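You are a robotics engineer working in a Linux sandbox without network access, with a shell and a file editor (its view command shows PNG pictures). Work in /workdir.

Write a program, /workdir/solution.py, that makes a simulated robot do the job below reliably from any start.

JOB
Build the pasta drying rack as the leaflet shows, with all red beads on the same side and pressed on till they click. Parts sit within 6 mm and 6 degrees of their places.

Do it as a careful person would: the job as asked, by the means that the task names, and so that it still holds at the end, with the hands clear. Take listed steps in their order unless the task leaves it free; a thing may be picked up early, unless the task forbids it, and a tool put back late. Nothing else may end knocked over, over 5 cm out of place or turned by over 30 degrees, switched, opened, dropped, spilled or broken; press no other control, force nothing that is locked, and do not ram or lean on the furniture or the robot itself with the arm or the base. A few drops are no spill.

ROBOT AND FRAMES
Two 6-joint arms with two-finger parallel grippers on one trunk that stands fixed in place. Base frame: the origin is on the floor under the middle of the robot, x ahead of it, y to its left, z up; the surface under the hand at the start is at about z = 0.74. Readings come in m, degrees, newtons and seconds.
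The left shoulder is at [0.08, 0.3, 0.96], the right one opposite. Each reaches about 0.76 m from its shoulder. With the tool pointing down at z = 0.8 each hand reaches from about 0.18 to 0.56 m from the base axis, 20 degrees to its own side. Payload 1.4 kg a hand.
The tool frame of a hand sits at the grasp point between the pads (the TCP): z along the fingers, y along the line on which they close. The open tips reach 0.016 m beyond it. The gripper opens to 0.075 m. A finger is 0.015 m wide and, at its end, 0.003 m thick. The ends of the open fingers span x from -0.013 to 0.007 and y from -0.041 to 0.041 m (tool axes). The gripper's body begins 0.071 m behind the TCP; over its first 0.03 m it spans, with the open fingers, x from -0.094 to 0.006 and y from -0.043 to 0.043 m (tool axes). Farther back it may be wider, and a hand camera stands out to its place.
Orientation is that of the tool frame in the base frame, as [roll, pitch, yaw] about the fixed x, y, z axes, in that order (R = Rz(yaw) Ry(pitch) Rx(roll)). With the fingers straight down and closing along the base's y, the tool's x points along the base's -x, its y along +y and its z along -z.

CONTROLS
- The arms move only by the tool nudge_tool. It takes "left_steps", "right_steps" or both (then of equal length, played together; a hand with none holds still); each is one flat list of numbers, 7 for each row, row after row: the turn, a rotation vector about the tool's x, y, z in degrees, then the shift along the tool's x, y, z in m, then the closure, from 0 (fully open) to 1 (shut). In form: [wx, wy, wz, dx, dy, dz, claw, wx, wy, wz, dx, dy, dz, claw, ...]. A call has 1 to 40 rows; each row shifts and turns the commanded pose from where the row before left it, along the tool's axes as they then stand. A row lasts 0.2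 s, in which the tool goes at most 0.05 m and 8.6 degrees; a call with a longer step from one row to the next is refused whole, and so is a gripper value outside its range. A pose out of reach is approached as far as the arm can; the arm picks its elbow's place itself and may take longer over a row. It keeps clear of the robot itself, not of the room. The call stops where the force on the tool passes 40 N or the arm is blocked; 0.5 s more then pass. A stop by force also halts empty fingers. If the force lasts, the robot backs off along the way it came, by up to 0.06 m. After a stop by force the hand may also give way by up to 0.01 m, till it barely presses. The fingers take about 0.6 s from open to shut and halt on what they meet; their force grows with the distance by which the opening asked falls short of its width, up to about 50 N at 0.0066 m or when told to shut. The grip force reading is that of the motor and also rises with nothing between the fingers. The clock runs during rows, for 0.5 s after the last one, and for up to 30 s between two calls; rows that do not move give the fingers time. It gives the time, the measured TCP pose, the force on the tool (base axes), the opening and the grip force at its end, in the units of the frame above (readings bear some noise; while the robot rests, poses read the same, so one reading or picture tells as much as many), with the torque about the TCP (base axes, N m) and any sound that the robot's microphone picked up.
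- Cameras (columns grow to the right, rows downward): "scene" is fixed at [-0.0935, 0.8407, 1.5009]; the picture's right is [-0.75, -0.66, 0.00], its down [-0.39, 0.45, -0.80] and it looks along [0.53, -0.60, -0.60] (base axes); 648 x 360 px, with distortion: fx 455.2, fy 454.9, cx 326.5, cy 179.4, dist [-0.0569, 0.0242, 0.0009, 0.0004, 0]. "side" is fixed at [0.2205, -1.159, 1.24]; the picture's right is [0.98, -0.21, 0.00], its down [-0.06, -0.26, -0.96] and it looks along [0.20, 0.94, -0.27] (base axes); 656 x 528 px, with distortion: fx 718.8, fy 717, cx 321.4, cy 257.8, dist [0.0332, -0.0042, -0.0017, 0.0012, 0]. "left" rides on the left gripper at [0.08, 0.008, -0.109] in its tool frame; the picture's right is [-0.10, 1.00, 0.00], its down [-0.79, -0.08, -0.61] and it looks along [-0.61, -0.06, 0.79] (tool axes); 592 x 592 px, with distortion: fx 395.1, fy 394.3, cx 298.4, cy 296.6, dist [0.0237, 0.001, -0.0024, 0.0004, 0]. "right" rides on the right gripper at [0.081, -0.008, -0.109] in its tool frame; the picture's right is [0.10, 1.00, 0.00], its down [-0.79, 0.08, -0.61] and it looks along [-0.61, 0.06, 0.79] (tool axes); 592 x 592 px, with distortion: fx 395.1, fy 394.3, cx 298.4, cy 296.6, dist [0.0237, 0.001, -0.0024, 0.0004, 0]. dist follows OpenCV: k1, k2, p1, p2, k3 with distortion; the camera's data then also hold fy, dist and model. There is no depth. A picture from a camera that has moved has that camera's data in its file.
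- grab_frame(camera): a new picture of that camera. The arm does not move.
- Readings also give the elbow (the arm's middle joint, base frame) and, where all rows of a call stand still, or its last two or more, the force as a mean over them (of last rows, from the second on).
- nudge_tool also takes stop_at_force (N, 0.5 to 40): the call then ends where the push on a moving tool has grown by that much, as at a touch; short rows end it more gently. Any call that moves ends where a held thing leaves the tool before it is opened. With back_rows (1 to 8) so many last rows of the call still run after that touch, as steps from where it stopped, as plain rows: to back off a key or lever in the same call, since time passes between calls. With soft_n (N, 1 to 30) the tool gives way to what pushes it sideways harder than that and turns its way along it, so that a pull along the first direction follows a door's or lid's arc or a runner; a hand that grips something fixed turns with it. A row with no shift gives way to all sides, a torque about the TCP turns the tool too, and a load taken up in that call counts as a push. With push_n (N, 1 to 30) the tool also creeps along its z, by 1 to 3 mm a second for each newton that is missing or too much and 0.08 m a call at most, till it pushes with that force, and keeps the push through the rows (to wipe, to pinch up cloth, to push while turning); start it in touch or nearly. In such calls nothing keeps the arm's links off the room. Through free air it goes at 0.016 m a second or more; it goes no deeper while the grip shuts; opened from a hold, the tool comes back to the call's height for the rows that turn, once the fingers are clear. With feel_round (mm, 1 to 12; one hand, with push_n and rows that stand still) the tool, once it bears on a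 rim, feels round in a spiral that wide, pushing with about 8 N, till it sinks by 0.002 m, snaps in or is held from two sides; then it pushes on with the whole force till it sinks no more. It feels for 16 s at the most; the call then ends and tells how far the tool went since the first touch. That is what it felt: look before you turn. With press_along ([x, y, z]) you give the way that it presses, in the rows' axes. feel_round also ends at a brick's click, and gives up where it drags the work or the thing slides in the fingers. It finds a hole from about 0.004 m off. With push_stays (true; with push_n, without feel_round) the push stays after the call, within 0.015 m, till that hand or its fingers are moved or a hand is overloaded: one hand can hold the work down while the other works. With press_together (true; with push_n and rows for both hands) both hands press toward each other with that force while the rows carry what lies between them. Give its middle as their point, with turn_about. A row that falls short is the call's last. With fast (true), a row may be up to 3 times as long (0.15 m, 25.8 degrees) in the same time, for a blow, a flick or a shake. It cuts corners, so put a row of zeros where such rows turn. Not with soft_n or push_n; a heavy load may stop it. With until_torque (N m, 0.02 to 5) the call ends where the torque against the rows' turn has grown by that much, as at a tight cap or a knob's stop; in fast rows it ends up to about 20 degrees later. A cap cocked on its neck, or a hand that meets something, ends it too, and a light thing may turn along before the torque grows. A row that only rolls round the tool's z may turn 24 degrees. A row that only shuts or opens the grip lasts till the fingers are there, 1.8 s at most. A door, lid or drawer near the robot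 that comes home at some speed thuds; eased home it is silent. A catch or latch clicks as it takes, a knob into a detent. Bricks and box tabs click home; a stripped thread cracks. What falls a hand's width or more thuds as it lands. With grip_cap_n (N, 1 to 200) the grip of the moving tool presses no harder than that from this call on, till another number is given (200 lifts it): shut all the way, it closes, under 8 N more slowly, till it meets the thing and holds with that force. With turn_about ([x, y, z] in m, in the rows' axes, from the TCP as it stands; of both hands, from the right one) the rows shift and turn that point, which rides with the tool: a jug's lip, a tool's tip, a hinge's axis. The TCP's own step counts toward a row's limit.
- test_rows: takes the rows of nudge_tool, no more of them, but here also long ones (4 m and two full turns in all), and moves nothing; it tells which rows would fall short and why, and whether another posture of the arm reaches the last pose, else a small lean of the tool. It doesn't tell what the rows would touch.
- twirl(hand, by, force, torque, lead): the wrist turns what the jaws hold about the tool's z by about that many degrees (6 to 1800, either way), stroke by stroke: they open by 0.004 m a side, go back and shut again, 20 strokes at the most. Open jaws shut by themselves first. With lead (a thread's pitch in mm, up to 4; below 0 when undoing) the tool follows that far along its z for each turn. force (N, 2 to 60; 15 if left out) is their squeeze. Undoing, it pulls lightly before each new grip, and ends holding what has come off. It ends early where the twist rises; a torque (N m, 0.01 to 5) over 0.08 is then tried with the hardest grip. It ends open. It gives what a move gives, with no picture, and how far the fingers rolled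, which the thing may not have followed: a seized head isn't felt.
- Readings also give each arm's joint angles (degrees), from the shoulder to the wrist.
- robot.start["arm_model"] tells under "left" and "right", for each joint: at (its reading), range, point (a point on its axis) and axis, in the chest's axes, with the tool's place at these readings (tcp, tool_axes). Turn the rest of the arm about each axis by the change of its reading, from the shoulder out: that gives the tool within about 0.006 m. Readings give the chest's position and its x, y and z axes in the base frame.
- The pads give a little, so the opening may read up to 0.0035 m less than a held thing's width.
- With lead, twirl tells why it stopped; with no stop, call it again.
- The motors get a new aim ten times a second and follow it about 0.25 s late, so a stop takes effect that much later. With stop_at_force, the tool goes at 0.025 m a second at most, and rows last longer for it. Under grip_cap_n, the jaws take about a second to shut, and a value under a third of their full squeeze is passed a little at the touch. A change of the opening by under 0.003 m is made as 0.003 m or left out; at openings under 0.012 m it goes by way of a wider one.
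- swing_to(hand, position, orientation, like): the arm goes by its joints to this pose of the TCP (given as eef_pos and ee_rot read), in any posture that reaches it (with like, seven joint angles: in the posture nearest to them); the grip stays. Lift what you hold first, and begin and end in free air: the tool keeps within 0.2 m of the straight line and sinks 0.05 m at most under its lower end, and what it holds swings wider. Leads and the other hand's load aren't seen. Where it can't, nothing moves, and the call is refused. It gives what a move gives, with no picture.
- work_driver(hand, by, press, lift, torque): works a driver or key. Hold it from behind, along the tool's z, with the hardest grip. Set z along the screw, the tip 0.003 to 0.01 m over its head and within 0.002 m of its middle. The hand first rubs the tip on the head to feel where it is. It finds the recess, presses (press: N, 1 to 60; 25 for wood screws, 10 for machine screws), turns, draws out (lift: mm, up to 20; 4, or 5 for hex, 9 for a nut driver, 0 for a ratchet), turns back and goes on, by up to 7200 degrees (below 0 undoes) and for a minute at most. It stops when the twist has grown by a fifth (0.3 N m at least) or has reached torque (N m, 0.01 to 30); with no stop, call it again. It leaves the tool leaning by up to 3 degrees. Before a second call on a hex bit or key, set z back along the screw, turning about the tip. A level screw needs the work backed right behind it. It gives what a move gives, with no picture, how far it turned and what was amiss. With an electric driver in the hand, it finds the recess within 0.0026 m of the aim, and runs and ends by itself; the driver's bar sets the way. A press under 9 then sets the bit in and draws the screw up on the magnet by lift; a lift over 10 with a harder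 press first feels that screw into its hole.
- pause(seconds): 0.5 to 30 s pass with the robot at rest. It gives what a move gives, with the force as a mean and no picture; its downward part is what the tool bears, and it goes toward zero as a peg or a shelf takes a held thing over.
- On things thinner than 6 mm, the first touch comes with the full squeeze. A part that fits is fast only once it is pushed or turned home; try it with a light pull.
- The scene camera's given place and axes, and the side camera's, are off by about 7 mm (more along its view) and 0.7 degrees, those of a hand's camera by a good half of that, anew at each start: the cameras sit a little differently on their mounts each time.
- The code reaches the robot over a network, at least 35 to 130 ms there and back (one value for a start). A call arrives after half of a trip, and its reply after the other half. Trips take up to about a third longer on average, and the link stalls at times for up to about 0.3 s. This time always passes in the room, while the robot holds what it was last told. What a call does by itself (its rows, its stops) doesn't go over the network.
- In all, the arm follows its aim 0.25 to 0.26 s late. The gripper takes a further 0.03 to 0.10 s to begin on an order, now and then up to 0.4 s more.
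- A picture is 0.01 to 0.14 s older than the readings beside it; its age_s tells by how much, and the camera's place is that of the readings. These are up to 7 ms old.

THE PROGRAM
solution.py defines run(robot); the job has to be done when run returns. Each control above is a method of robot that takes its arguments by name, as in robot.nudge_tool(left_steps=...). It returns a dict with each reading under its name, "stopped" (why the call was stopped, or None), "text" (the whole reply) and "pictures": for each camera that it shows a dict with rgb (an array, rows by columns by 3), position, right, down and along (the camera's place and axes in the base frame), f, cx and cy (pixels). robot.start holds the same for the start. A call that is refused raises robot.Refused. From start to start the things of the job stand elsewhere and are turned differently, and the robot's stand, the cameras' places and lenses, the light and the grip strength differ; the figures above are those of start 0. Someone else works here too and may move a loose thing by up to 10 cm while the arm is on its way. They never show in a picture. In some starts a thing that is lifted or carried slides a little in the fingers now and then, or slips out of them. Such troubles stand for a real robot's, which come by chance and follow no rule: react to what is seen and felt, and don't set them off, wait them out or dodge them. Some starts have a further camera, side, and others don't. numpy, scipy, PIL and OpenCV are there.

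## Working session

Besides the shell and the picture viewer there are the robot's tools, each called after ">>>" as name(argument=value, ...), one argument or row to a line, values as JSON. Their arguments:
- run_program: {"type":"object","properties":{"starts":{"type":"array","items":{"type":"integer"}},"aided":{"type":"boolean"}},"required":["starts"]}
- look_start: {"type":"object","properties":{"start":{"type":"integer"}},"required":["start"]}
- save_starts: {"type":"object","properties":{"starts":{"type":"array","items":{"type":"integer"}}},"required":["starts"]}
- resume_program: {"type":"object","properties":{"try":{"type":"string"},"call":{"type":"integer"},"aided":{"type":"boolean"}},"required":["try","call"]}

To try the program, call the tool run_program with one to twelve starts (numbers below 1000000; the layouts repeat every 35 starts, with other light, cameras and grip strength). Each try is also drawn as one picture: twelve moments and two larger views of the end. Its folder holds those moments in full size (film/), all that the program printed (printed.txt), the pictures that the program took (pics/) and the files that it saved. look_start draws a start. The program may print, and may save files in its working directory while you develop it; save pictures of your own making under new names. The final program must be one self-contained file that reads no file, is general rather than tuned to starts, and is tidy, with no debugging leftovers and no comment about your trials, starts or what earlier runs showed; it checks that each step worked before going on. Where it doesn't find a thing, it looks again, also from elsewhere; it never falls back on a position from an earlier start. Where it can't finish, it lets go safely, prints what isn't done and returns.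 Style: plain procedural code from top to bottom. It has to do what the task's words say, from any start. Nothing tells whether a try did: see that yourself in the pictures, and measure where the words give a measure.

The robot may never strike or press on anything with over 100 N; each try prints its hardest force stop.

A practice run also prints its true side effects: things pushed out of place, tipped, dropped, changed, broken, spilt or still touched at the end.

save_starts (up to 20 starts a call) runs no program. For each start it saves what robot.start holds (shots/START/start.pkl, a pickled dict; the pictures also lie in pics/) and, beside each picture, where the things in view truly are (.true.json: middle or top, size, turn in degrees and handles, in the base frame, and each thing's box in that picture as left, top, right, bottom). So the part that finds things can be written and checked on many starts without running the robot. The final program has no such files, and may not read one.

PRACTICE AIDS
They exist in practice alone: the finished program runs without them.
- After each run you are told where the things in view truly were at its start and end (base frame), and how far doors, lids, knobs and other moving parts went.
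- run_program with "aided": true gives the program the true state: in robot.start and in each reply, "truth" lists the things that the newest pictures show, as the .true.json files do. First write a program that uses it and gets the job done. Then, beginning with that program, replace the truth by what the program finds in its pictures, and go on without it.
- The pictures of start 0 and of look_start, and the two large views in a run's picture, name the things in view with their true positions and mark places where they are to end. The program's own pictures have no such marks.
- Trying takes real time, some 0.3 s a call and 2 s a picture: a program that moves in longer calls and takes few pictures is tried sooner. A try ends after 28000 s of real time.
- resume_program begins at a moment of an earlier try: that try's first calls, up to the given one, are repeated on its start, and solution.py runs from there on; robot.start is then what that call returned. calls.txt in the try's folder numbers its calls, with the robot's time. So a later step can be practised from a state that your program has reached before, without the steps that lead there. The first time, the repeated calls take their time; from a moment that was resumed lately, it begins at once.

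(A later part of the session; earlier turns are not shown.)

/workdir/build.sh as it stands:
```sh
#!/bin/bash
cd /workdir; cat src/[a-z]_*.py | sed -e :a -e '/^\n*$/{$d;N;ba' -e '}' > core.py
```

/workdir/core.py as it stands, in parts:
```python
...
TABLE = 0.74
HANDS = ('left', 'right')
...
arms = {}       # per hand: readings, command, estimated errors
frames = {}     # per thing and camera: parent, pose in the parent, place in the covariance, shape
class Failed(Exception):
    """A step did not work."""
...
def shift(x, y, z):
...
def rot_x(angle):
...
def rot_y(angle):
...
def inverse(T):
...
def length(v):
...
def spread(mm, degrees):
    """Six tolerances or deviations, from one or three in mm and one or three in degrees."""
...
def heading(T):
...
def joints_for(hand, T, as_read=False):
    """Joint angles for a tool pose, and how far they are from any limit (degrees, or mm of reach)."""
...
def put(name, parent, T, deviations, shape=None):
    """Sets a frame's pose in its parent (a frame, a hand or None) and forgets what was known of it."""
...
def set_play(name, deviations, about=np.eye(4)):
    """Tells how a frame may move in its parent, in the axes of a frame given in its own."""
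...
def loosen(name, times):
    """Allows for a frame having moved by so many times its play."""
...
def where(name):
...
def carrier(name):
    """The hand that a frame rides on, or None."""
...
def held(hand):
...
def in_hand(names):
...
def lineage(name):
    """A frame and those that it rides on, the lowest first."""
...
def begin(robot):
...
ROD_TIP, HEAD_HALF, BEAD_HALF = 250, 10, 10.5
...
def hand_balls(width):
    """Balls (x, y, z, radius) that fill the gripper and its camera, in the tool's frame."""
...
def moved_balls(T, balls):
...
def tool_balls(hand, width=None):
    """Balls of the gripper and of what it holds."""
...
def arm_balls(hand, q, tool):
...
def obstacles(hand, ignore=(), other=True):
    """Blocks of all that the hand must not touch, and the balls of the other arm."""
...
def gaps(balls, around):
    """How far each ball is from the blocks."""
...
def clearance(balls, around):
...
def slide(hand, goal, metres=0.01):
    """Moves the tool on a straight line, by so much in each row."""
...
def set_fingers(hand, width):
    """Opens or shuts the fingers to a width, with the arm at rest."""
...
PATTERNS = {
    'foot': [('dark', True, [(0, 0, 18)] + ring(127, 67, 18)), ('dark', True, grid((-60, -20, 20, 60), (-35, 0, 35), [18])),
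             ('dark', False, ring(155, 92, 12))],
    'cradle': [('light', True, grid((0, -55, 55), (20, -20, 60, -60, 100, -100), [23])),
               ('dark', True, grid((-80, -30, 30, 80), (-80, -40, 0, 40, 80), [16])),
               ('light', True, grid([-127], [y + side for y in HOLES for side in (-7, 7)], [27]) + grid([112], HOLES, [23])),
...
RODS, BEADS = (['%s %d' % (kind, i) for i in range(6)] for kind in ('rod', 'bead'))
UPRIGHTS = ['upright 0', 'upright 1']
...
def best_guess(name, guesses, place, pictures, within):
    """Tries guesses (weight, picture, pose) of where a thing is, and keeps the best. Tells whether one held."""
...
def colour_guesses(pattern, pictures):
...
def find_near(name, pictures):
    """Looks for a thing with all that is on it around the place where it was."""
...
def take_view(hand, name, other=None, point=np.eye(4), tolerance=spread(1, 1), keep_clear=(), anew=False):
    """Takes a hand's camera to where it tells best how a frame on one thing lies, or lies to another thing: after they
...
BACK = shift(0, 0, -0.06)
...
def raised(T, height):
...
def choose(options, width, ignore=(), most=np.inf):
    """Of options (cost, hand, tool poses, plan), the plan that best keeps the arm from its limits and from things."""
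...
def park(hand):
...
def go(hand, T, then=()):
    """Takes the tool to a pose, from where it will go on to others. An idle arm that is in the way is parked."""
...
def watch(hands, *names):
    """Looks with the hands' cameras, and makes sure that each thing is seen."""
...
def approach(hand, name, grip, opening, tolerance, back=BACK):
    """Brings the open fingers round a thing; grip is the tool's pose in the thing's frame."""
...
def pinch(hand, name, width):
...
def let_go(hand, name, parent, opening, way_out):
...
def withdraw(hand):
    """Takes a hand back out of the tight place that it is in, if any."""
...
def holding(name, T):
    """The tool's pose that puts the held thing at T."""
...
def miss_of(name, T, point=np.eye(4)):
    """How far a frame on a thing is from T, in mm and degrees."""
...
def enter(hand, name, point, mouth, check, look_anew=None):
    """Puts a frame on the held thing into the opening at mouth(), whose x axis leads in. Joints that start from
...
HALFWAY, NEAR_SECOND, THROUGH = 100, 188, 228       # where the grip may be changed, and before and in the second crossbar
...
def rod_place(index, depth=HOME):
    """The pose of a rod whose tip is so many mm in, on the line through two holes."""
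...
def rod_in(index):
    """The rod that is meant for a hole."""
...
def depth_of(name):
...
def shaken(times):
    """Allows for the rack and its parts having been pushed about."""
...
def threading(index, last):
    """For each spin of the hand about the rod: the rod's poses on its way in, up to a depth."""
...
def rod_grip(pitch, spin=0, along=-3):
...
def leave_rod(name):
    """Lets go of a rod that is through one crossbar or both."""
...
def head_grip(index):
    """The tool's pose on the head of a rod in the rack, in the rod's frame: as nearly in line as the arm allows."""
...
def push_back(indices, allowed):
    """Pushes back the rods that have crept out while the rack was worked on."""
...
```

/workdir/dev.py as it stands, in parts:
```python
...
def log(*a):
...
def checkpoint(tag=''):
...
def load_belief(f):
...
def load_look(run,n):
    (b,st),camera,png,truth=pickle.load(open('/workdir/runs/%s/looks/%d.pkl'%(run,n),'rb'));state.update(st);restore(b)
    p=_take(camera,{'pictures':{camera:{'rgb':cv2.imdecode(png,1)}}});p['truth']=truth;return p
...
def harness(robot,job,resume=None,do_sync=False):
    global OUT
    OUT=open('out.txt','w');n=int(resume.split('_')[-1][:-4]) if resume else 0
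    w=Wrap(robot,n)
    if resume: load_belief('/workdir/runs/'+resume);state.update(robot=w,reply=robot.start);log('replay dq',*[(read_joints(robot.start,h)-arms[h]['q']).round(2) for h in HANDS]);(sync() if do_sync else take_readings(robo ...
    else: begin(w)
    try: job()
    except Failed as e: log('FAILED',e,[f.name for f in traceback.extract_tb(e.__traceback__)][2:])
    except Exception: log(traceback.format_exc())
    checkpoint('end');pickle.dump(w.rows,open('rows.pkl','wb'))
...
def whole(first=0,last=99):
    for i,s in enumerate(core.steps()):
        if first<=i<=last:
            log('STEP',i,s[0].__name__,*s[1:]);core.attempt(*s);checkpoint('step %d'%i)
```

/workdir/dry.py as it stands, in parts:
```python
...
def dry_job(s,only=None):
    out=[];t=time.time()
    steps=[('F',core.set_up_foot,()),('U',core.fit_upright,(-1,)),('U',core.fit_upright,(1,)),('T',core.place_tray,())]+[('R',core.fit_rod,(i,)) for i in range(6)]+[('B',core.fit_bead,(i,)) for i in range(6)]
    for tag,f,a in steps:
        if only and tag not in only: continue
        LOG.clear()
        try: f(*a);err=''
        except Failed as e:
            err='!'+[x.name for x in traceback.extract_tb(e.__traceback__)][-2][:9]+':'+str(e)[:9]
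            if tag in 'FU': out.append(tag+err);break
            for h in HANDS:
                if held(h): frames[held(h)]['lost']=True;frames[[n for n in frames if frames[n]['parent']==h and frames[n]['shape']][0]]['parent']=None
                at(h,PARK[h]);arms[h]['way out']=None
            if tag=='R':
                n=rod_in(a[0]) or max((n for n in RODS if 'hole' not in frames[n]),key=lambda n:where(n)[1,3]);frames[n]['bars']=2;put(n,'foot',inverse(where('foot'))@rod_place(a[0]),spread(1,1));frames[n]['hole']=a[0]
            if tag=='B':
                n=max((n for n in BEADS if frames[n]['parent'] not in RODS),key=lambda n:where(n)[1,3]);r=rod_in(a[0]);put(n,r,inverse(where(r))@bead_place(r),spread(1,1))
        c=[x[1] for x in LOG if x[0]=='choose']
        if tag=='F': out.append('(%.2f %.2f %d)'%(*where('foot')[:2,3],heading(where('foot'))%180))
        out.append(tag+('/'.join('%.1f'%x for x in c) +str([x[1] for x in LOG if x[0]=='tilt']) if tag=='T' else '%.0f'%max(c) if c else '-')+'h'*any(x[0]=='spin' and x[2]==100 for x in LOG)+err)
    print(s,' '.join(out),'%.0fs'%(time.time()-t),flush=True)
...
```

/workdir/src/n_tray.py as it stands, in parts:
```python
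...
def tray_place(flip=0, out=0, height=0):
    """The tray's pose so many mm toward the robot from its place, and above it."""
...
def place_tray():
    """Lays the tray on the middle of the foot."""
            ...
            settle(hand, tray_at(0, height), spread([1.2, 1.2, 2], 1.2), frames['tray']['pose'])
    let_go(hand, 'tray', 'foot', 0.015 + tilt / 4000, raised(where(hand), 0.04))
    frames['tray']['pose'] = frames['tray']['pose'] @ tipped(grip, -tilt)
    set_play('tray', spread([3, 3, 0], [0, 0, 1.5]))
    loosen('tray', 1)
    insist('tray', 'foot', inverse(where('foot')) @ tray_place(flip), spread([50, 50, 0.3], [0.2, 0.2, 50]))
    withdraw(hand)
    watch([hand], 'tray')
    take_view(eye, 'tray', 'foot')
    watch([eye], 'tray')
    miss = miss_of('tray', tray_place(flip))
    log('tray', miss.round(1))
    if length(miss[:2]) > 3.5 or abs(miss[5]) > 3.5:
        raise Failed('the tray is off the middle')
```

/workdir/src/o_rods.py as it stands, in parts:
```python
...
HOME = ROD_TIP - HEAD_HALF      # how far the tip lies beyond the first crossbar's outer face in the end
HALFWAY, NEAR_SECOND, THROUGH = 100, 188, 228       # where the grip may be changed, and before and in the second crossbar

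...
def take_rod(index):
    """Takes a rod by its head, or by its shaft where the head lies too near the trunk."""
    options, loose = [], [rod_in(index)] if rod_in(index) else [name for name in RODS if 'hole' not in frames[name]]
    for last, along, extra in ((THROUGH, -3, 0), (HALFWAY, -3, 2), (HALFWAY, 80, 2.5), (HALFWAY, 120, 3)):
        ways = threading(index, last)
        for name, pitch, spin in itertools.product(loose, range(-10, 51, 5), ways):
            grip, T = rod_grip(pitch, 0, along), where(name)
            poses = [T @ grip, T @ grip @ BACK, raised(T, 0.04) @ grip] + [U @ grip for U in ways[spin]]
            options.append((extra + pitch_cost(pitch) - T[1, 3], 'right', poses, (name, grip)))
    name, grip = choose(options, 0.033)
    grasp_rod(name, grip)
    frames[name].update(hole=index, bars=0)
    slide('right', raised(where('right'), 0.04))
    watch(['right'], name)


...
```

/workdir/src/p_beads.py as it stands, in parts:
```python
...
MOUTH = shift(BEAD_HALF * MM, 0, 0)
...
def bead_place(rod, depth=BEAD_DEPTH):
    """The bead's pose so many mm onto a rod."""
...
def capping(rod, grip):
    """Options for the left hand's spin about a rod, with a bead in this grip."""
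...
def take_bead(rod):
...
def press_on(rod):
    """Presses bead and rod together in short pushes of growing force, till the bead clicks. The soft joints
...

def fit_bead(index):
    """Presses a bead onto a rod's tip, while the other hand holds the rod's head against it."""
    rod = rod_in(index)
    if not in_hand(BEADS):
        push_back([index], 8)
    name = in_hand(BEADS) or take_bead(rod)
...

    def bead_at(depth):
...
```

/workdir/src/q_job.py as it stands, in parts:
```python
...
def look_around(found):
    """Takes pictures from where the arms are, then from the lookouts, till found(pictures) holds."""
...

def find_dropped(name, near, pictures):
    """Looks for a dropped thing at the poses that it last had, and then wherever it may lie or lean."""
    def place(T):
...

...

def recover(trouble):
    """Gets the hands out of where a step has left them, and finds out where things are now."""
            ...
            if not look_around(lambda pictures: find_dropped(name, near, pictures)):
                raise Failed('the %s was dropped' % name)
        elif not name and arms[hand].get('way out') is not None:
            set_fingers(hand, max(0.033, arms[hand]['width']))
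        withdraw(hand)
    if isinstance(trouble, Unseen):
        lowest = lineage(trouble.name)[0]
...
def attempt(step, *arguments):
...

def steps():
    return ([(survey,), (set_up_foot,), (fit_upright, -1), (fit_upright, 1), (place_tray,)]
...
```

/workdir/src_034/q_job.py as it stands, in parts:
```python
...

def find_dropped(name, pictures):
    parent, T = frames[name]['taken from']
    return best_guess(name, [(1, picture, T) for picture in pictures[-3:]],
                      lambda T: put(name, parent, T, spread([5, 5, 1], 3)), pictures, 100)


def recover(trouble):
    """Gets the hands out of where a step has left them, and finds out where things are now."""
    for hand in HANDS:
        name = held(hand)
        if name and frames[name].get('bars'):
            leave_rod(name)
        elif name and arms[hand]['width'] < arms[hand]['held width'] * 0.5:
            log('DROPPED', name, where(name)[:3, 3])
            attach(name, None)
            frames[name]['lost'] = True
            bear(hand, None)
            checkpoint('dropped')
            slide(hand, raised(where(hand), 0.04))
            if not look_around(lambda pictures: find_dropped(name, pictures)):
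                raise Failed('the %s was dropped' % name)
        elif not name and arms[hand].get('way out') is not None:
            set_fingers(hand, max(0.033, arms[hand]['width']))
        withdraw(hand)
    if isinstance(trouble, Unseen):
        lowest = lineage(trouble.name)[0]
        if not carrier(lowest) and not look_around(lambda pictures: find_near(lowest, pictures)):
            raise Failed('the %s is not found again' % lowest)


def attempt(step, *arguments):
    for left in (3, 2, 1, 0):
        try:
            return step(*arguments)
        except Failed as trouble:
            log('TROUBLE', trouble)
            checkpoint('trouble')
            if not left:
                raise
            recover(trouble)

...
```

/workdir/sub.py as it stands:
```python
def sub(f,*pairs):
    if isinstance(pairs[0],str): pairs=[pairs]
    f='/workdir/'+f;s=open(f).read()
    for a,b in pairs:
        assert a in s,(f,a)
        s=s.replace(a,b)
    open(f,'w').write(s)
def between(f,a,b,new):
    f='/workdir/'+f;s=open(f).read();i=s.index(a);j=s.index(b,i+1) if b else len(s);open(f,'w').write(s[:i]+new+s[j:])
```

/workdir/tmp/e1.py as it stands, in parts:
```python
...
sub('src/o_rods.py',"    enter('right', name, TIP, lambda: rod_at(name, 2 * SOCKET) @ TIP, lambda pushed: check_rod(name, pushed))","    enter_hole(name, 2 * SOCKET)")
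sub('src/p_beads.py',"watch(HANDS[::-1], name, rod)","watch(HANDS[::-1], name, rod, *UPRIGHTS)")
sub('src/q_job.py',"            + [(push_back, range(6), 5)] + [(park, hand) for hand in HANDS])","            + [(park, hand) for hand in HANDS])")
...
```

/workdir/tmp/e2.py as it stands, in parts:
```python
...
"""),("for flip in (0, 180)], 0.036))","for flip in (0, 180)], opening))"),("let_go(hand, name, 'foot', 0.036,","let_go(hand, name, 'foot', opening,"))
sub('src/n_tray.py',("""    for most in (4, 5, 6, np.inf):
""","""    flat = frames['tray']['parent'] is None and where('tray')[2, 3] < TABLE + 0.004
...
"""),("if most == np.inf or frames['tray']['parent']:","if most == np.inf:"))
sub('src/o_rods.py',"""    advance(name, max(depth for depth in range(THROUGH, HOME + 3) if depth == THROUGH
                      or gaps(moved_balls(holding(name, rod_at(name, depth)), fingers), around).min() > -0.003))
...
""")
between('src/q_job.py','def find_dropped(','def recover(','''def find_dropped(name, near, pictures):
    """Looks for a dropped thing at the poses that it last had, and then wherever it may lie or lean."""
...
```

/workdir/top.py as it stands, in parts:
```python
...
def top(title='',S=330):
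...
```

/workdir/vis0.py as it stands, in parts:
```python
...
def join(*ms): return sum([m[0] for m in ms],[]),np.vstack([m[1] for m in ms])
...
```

```bash
cd /workdir && cat > tmp/e3.py <<'EOF'
import sys; sys.path.insert(0,'/workdir')
from sub import *
between('src/n_tray.py',"    take_view(eye, 'tray', 'foot')",None,'''    if not tray_lies_within(3.5, eye):
        raise Failed('the tray is off the middle')


def tray_lies_within(allowed, eye):
    """Looks whether the tray lies within so many mm and degrees of its place."""
    take_view(eye, 'tray', 'foot')
    watch([eye], 'tray')
    misses = [miss_of('tray', tray_place(flip)) for flip in (0, 180)]
    log('tray', min(misses, key=length).round(1))
    return any(length(miss[:3]) < allowed and length(miss[3:]) < allowed for miss in misses)


def recheck_tray():
    """Lays the tray anew if it has slid during the work on the rack."""
    loosen('tray', 1)
    if in_hand(['tray']) or not tray_lies_within(5, 'left'):
        place_tray()


''')
between('src/p_beads.py','def fit_bead(',None,'''def check_bead(name, rod, pushed):
    loosen(name, 0.1 + 0.2 * pushed)
    shaken(0.3 + 0.7 * pushed)
    watch(HANDS[::-1], name, rod, *UPRIGHTS)


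def bead_on(rod):
    return next((name for name in BEADS if frames[name]['parent'] == rod), None)


def cap_rod(index):
    """Presses a bead onto a rod's tip, while the other hand holds the rod's head against it."""
    rod = rod_in(index)
    if not in_hand(BEADS):
        push_back([index], 8)
    name = in_hand(BEADS) or take_bead(rod)
    spin = choose(capping(rod, inverse(frames[name]['pose'])), 0.033)

    def bead_at(depth):
        return bead_place(rod, depth) @ rot_x(spin)

    go('left', holding(name, bead_at(-35)), [holding(name, bead_at(0))])
    approach('right', rod, head_grip(index), 0.032, spread([1.5, 0.8, 1.5], [1.5, 3, 1.5]))
    pinch('right', rod, 0.023)
    check_bead(name, rod, 1)
    arms['left']['way out'] = holding(name, bead_at(-35))
    enter('left', name, MOUTH, lambda: bead_at(BEAD_HALF), lambda pushed: check_bead(name, rod, pushed))
    if not press_on(rod):
        raise Failed('the %s does not click' % name)
    let_go('left', name, rod, 0.033, shift(*where(rod)[:3, 0] * 0.04) @ where('left'))
    put(name, rod, inverse(where(rod)) @ bead_place(rod), spread([1, 0.3, 0.3], [0, 0.5, 0.5]))
    set_fingers('right', 0.032)
    for hand in HANDS:
        withdraw(hand)


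def fit_bead(index):
    """Caps a rod with a bead, and looks whether both sit where they belong."""
    rod = rod_in(index)
    if not bead_on(rod):
        cap_rod(index)
    check_bead(bead_on(rod), rod, 1)
    log('bead', miss_of(bead_on(rod), bead_place(rod)).round(1), miss_of(rod, rod_place(index)).round(1))
    if length(miss_of(bead_on(rod), bead_place(rod))[:3]) > 5 or length(miss_of(rod, rod_place(index))[:3]) > 6:
        raise Failed('the %s does not sit at the crossbar' % bead_on(rod))


''')
sub('src/q_job.py',"""                raise Failed('the %s was dropped' % name)
""","""                raise Failed('the %s was dropped and is not found' % name)
            if name in RODS and depth_of(name) > 10 and where(name)[2, 3] > TABLE + 0.15:
                frames[name]['bars'] = 1
""")
between('src/q_job.py','def steps():',None,'''def set_down(hand):
    """Puts what a hand holds back where it was taken from, or else down on what is below it."""
    name = held(hand)
    parent, T = frames[name]['taken from']
    try:
        go(hand, holding(name, raised(where(parent) @ T, 0.05)))
    except NoWay:
        pass
    tool, around, start = tool_balls(hand), obstacles(hand, other=False), where(hand)
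    depth = next(depth for depth in np.arange(0, 1, 0.002) if joints_for(hand, raised(start, -depth - 0.002))[1] < 1
                 or clearance(moved_balls(raised(start, -depth), tool), around) < 0.002)
    slide(hand, raised(start, -depth), 0.005)
    let_go(hand, name, None, arms[hand]['width'] + 0.012, where(hand) @ BACK)
    withdraw(hand)


def give_up():
    """Leaves the hands empty and clear of the things, as far as that can be done."""
    for hand in HANDS:
        try:
            free_hand(hand)
            if held(hand):
                set_down(hand)
            park(hand)
        except Failed as trouble:
            print('The %s hand is not clear: %s.' % (hand, trouble))


def steps():
    return ([('finding the parts', survey), ('setting up the foot', set_up_foot)]
            + [('right upright', fit_upright, -1), ('left upright', fit_upright, 1), ('tray', place_tray)]
            + [('rod %d' % (index + 1), fit_rod, index) for index in range(6)]
            + [('bead %d' % (index + 1), fit_bead, index) for index in range(6)]
            + [('last look at the tray', recheck_tray)] + [('clearing the %s hand' % hand, park, hand) for hand in HANDS])


def run(robot):
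    begin(robot)
    to_do = steps()
    try:
        while to_do:
            attempt(*to_do[0][1:])
            to_do.pop(0)
        print('The rack is built.')
    except Failed as trouble:
        give_up()
        print('Stopped, as %s. Not done: %s.' % (trouble, ', '.join(step[0] for step in to_do)))
''')
between('src/q_job.py','def recover(','    if isinstance(trouble, Unseen)','''def free_hand(hand):
    """Gets a hand out of where a step has left it. Tells what it has dropped, with the poses that this last had."""
    name, dropped = held(hand), None
    if name and frames[name].get('bars'):
        leave_rod(name)
    elif name and arms[hand]['width'] < arms[hand]['held width'] * 0.5:
        log('DROPPED', name, where(name)[:3, 3])
        parent, T = frames[name]['taken from']
        dropped = name, (where(name), where(parent) @ T)
        way_out = arms[hand].get('way out')
        let_go(hand, name, None, arms[hand]['held width'] + 0.012, raised(where(hand), 0.04) if way_out is None else way_out)
        frames[name]['lost'] = True
        checkpoint('dropped')
    elif not name and arms[hand].get('way out') is not None:
        set_fingers(hand, max(0.033, arms[hand]['width']))
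    withdraw(hand)
    return dropped


def recover(trouble):
    """Frees the hands, and finds out where things are now."""
    for name, near in filter(None, list(map(free_hand, HANDS))):
        if not look_around(lambda pictures: find_dropped(name, near, pictures)):
            raise Failed('the %s was dropped and is not found' % name)
        if name in RODS and depth_of(name) > 10 and where(name)[2, 3] > TABLE + 0.15:
            frames[name]['bars'] = 1
''')
sub('dev.py',"log('STEP',i,s[0].__name__,*s[1:]);core.attempt(*s)","log('STEP',i,s[1].__name__,*s[2:]);core.attempt(*s[1:])")
sub('dev.py',"[f.name for f in traceback.extract_tb(e.__traceback__)][2:])","[f.name for f in traceback.extract_tb(e.__traceback__)][2:]);checkpoint('failed');core.give_up()")
EOF
python tmp/e3.py && ./build.sh && sed -n 1,80p src/q_job.py | tail -45; (timeout 550 python t4.py FUTRB 6 10 11 12 13 14 15 16 > tmp/d1.txt 2>&1 & timeout 550 python t4.py FUTRB 28 29 30 31 32 33 > tmp/d2.txt 2>&1; wait; cat tmp/d1.txt tmp/d2.txt | cut -c1-200)
```

```text
    name, dropped = held(hand), None
    if name and frames[name].get('bars'):
        leave_rod(name)
    elif name and arms[hand]['width'] < arms[hand]['held width'] * 0.5:
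        log('DROPPED', name, where(name)[:3, 3])
        parent, T = frames[name]['taken from']
        dropped = name, (where(name), where(parent) @ T)
        way_out = arms[hand].get('way out')
        let_go(hand, name, None, arms[hand]['held width'] + 0.012, raised(where(hand), 0.04) if way_out is None else way_out)
        frames[name]['lost'] = True
        checkpoint('dropped')
    elif not name and arms[hand].get('way out') is not None:
        set_fingers(hand, max(0.033, arms[hand]['width']))
    withdraw(hand)
    return dropped


def recover(trouble):
    """Frees the hands, and finds out where things are now."""
    for name, near in filter(None, list(map(free_hand, HANDS))):
        if not look_around(lambda pictures: find_dropped(name, near, pictures)):
            raise Failed('the %s was dropped and is not found' % name)
        if name in RODS and depth_of(name) > 10 and where(name)[2, 3] > TABLE + 0.15:
            frames[name]['bars'] = 1
    if isinstance(trouble, Unseen):
        lowest = lineage(trouble.name)[0]
        if not carrier(lowest) and not look_around(lambda pictures: find_near(lowest, pictures)):
            raise Failed('the %s is not found again' % lowest)


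def attempt(step, *arguments):
    for left in (3, 2, 1, 0):
        try:
            return step(*arguments)
        except Failed as trouble:
            log('TROUBLE', trouble)
            checkpoint('trouble')
            if not left:
                raise
            recover(trouble)


def set_down(hand):
    """Puts what a hand holds back where it was taken from, or else down on what is below it."""
    name = held(hand)
6 (0.57 0.05 83) F1 U0 U0 T0.8/0.2[0, 0] R3 R2 R2 R2 R3 R2 B3 B3 B3 B3 B2 B2 61s
10 (0.55 0.13 91) F1 U0 U0 T4.0/4.7/0.8/0.1[0, 0] R3 R3 R2 R2 R2 R2 B3 B3 B3 B3 B2 B2 65s
11 (0.59 0.13 90) F2 U0 U0 T0.7/0.2[0, 0] R3 R3 R3 R2 R2 R2 B3 B3 B3 B3 B3 B2 58s
12 (0.54 -0.05 72) F1 U1 U0 T1.3/0.7[0, 8] R2 R2 R2 R2 R2 R1 B4 B3 B3 B3 B3 B2 55s
13 (0.60 0.08 85) F5 U0 U0 T4.0/4.7/1.3/0.6[0, 0] R3 R3 R2 R2 R2 R2 B4 B4 B3 B3 B2 B3 56s
14 (0.60 -0.00 77) F1 U1 U0 T1.8/1.1[0, 8] R3 R2 R2 R2 R2 R2 B4 B4 B4 B3 B3 B3 54s
15 (0.56 -0.03 80) F1 U1 U0 T1.3/0.8[0, 8] R3 R2 R2 R2 R2 R2 B3 B3 B3 B3 B3 B2 59s
16 (0.61 -0.03 81) F3 U1 U0 T2.0/1.5[0, 16] R3 R3 R2 R2 R2 R2 B4 B3 B3 B3 B3 B3 58s
28 (0.56 0.09 87) F1 U0 U0 T0.7/0.2[0, 0] R3h R3 R3h R2 R2 R2 B4 B3 B3 B3 B3 B2 61s
29 (0.59 0.13 84) F1 U0 U0 T2.7/0.2[16, 0] R3 R2 R2 R2 R2 R1 B5 B4 B3 B3 B3 B3 61s
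 options 270
  gap -0.001 at 0 ball -12 room 12 [-51.  35. 115.  40.  -1.  -5.] [ 0.22 -0.51  0.77] [-0.12  0.12 -0.98]
  gap -0.001 at 0 ball -12 room 21 [-51.  35. 115.  40.  -1.  -5.] [ 0.22 -0.51  0.77] [-0.12  0.12 -0.98]
  gap -0.001 at 0 ball -12 room 29 [-51.  35. 115.  40.  -1.  -5.] [ 0.22 -0.51  0.77] [-0.12  0.12 -0.98]
30 stopped
31 (0.64 -0.01 89) F1 U2 U0 T4.0/5.8/2.8/2.2[0, 24] R3h R3 R3 R3 R2 R2 B4 B3 B4 B4 B4 B3 87s
32 (0.59 0.03 86) F2 U1 U0 T2.4/0.8[0, 0] R3 R3 R2 R2 R2 R2 B3 B3 B3 B3 B2 B2 62s
33 (0.56 0.04 82) F1 U0 U0 T0.7/0.2[0, 0] R3 R2 R2 R2 R2 R1 B3 B3 B3 B3 B3 B2 53s
```

```bash
cd /workdir && cat > tmp/e4.py <<'EOF'
import sys; sys.path.insert(0,'/workdir')
from sub import *
between('src/q_job.py','def find_dropped(','def set_down(','''def find_dropped(name, pictures):
    """Looks for a dropped thing wherever it may lie or lean, and at the poses that it last had."""
    def place(T):
        put(name, None, T, spread(12, 8))
        set_play(name, spread(1.5, 1))

    kind, (parent, T) = name.split()[0], frames[name]['taken from']
    guesses = [(1, picture, U) for U in (where(name), where(parent) @ T) for picture in pictures[-3:]]
    if kind in PATTERNS:
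        lying = shift(0, 0, 0.008) @ rot_y(90) if kind == 'upright' else np.eye(4)
        guesses = [(weight, picture, U @ lying) for weight, picture, U in colour_guesses(PATTERNS[kind], pictures)] + guesses
    return best_guess(name, guesses, place, pictures, 100)


def free_hand(hand):
    """Gets a hand out of where a step has left it."""
    name, way_out = held(hand), arms[hand].get('way out')
    if name and frames[name].get('bars'):
        leave_rod(name)
    elif name and arms[hand]['width'] < arms[hand]['held width'] * 0.5:
        log('DROPPED', name, where(name)[:3, 3])
        frames[name]['lost'] = True
        let_go(hand, name, None, arms[hand]['held width'] + 0.012, raised(where(hand), 0.04) if way_out is None else way_out)
        checkpoint('dropped')
    elif not name and way_out is not None:
        set_fingers(hand, max(0.033, arms[hand]['width']))
    withdraw(hand)


def recover(trouble):
    """Frees the hands, and finds out where things are now."""
    for hand in HANDS:
        free_hand(hand)
    for name in [name for name in frames if frames[name]['lost']]:
        if not look_around(lambda pictures: find_dropped(name, pictures)):
            raise Failed('the %s was dropped and is not found' % name)
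        if name in RODS and depth_of(name) > 10 and where(name)[2, 3] > TABLE + 0.15:
            frames[name]['bars'] = 1
    if isinstance(trouble, Unseen):
        lowest = lineage(trouble.name)[0]
        if not carrier(lowest) and not look_around(lambda pictures: find_near(lowest, pictures)):
            raise Failed('the %s is not found again' % lowest)


def attempt(step, *arguments):
    """Does a step, with a few more tries if it fails."""
    troubles = []
    while len(troubles) < 5:
        try:
            if troubles:
                recover(troubles[-1])
            return step(*arguments)
        except Failed as trouble:
            log('TROUBLE', trouble)
            checkpoint('trouble')
            troubles.append(trouble)
    raise troubles[-1]


''')
EOF
python tmp/e4.py && ./build.sh && cat > tmp/l30.py <<'EOF'
import sys; sys.path.insert(0,'/workdir')
from top import *
load_belief('tmp/stop30.pkl')
print('cradle',where('cradle')[:3,3],heading(where('cradle')),'foot',where('foot')[:3,3],heading(where('foot')))
loose=[n for n in RODS if 'hole' not in frames[n]];index=6-len(loose);print(loose,index)
around=obstacles('right',(),False);F=hand_balls(.033)
for name in loose:
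  for along in (-3,80,120):
    ways=threading(index,HALFWAY)
    for pitch in (-20,-10,0,10,20,30):
        g=rod_grip(pitch,0,along);T=where(name);r=[]
        for P in [T@g,T@g@BACK]:
            q,room=joints_for('right',P);G=gaps(arm_balls('right',q,F),around);r.append('%.0f/%.0f(%d)'%(room,G.min()*1000,G.argmin()-len(G)))
        best=max((min(min(joints_for('right',U@g)[1],1000*gaps(arm_balls('right',joints_for('right',U@g)[0],F),around).min()) for U in w),s) for s,w in ways.items())
        print(name,along,pitch,r,np.round(best))
  break
EOF
python tmp/l30.py
```

```text
cradle [ 0.27 -0.47  0.74] -45.9999997043413 foot [ 0.52 -0.22  0.74] -125.15897035784555
['rod 1'] 5
rod 1 -3 -20 ['37/-15(-16)', '37/-0(-185)'] [ 29. -30.]
rod 1 -3 -10 ['28/-24(-12)', '35/-10(-185)'] [ 28. -30.]
rod 1 -3 0 ['19/-37(-12)', '25/-20(-113)'] [ 20. -10.]
rod 1 -3 10 ['10/-54(-12)', '16/-30(-113)'] [ 12. -10.]
rod 1 -3 20 ['1/-49(-23)', '8/-31(-113)'] [5. 0.]
rod 1 -3 30 ['-7/-50(-23)', '1/-45(-12)'] [-2.  0.]
rod 1 80 -20 ['42/-12(-12)', '28/39(-253)'] [ 12. -60.]
rod 1 80 -10 ['49/-24(-12)', '39/36(-12)'] [ 22. -50.]
rod 1 80 0 ['39/-37(-12)', '43/23(-12)'] [ 30. -40.]
rod 1 80 10 ['29/-54(-12)', '32/5(-12)'] [ 37. -30.]
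rod 1 80 20 ['19/-37(-14)', '20/-18(-12)'] [ 27. -20.]
rod 1 80 30 ['9/-33(-16)', '9/-45(-12)'] [ 16. -10.]
rod 1 120 -20 ['36/4(-253)', '23/39(-253)'] [  2. -30.]
rod 1 120 -10 ['48/-1(-12)', '35/42(-253)'] [  5. -30.]
rod 1 120 0 ['49/-21(-12)', '47/23(-12)'] [  7. -30.]
rod 1 120 10 ['38/-35(-12)', '40/5(-12)'] [ 10. -60.]
rod 1 120 20 ['28/-37(-12)', '28/-18(-12)'] [ 11. -60.]
rod 1 120 30 ['18/-18(-14)', '16/-45(-12)'] [ 11. -60.]
```

```bash
cd /workdir && python - <<'EOF'
from sub import *
sub('src/o_rods.py',("HALFWAY, NEAR_SECOND, THROUGH = 100, 188, 228","HALFWAY, NEAR_SECOND, THROUGH = 88, 188, 228"),("itertools.product(loose, range(-10, 51, 5), ways)","itertools.product(loose, range(-25, 51, 5), ways)"))
sub('dry.py',"x[2]==100","x[2]==HALFWAY")
EOF
./build.sh; cat > solution.py <<'EOF'
import sys
sys.path.insert(0,'/workdir')
from dev import *
def run(robot): harness(robot,whole)
EOF
(timeout 550 python t4.py FUTRB 30 0 > tmp/d1.txt 2>&1 & timeout 550 python t4.py FUTRB 8 28 25 > tmp/d2.txt 2>&1; wait; cat tmp/d1.txt tmp/d2.txt | cut -c1-200)
```

```text
0 (0.60 0.07 84) F2 U0 U0 T1.9/0.5[0, 0] R3h R3h R2 R2 R2 R2 B4 B3 B3 B3 B3 B3 69s
 options 332
  gap -0.015 at 3 ball -23 room 4 [-38.  75.  28.   1. -13.  89.] [ 0.67 -0.16  0.98] [ 0.62 -0.75 -0.23]
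  gap -0.015 at 3 ball -23 room 4 [-38.  75.  28.   1. -13.  89.] [ 0.67 -0.16  0.98] [ 0.62 -0.75 -0.23]
  gap -0.015 at 3 ball -23 room 4 [-38.  75.  28.   1. -13.  89.] [ 0.67 -0.16  0.98] [ 0.62 -0.75 -0.23]
30 stopped
8 (0.66 0.03 92) F1 U2 U0 T2.7/2.2[0, 24] R4h R3h R3 R3 R3 R2 B4 B4 B4 B4 B3 B3 75s
25 (0.56 0.04 82) F1 U0 U0 T0.7/0.2[0, 0] R3h R3h R3 R2 R2 R1 B3 B3 B3 B3 B3 B2 64s
28 (0.56 0.09 87) F1 U0 U0 T0.7/0.2[0, 0] R3h R3 R3h R2 R2 R2 B4 B3 B3 B3 B3 B2 66s
```

```bash
cd /workdir && ls runs | grep start30; cat top.py | head -30; ls shots/30 shots/30/pics; python - <<'EOF'
import json,glob
for f in glob.glob('shots/30/pics/*scene*.true.json'):
    for t in json.load(open(f)) if isinstance(json.load(open(f)),list) else json.load(open(f)).get('things'):
        if 'bead' not in t['name'] and 'rod' not in t['name'] or 'cradle' in t['name'] or 'strip' in t['name']: print({k:v for k,v in t.items() if k in('name','centre','yaw','size')})
EOF
```

```text
017_start30
from dry import *
def top(title='',S=330):
    im=np.full((int(.85*S),int(1.35*S),3),255,np.uint8)
    px=lambda p:(int((.75-p[1])*S),int((.95-p[0])*S))
    for x in np.arange(.2,.95,.1): cv2.line(im,px((x,.75)),px((x,-.6)),(230,230,230))
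    for y in np.arange(-.5,.75,.1): cv2.line(im,px((.1,y)),px((.95,y)),(230,230,230) if abs(y)>.01 else (180,180,180))
    for n in things():
        col={'r':(0,140,200),'b':(0,0,255),'t':(200,100,0),'u':(0,120,0)}.get(n[0],(60,60,60))
        for part in solids(frames[n]['shape']):
            P=apply(where(n),part['middle']+part['half']*np.array(list(itertools.product((-1,1),repeat=3))))
            cv2.polylines(im,[cv2.convexHull(np.array([px(p) for p in P]))],True,col,1)
    for y in(.3,-.3): cv2.circle(im,px((.1,y)),4,(0,0,0),-1)
    cv2.putText(im,str(title),(5,18),0,.6,(0,0,0),2);return im
def tops(ims,cols=3):
    while len(ims)%cols: ims.append(ims[0]*0+255)
    cv2.imwrite('tmp/m.png',np.vstack([np.hstack(ims[i:i+cols]) for i in range(0,len(ims),cols)]))
if __name__=='__main__': tops([top(s) for s in dry_layouts([int(x) for x in sys.argv[1:]])])
shots/30:
pics
start.pkl

shots/30/pics:
000_left.json
000_left.png
000_left.true.json
000_right.json
000_right.png
000_right.true.json
000_scene.json
000_scene.png
000_scene.true.json
000_side.json
000_side.png
000_side.true.json
{'name': 'pasta rack foot', 'centre': [0.502, -0.191, 0.766], 'size': [0.27, 0.15, 0.052], 'yaw': -41.0}
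{'name': 'flour tray', 'centre': [0.767, 0.169, 0.749], 'size': [0.156, 0.11, 0.018], 'yaw': 41.0}
{'name': 'rack upright', 'centre': [0.584, 0.053, 0.867], 'size': [0.016, 0.236, 0.23], 'yaw': -123.0}
{'name': 'rack upright', 'centre': [0.549, 0.0, 0.867], 'size': [0.016, 0.236, 0.23], 'yaw': -123.0}
```

```bash
cd /workdir && python - <<'EOF'
from top import *
load_belief('tmp/stop30.pkl');a=top('dry stop')
import glob
f=sorted(glob.glob('runs/017_start30/*.pkl'));print(f[:5])
s=cv2.imread('shots/30/pics/000_scene.png');d=cv2.imread('shots/30/pics/000_side.png')
H=420
r=lambda im:cv2.resize(im,(int(im.shape[1]*H/im.shape[0]),H))
cv2.imwrite('tmp/m.png',np.hstack([r(a),r(s)]))
print(where('leaflet')[:3,3],heading(where('stand')),[n for n in BEADS if frames[n]['parent'] in RODS])
EOF
```

```text
['runs/017_start30/log.pkl']
[ 0.67 -0.33  0.74] -40.0 []
```

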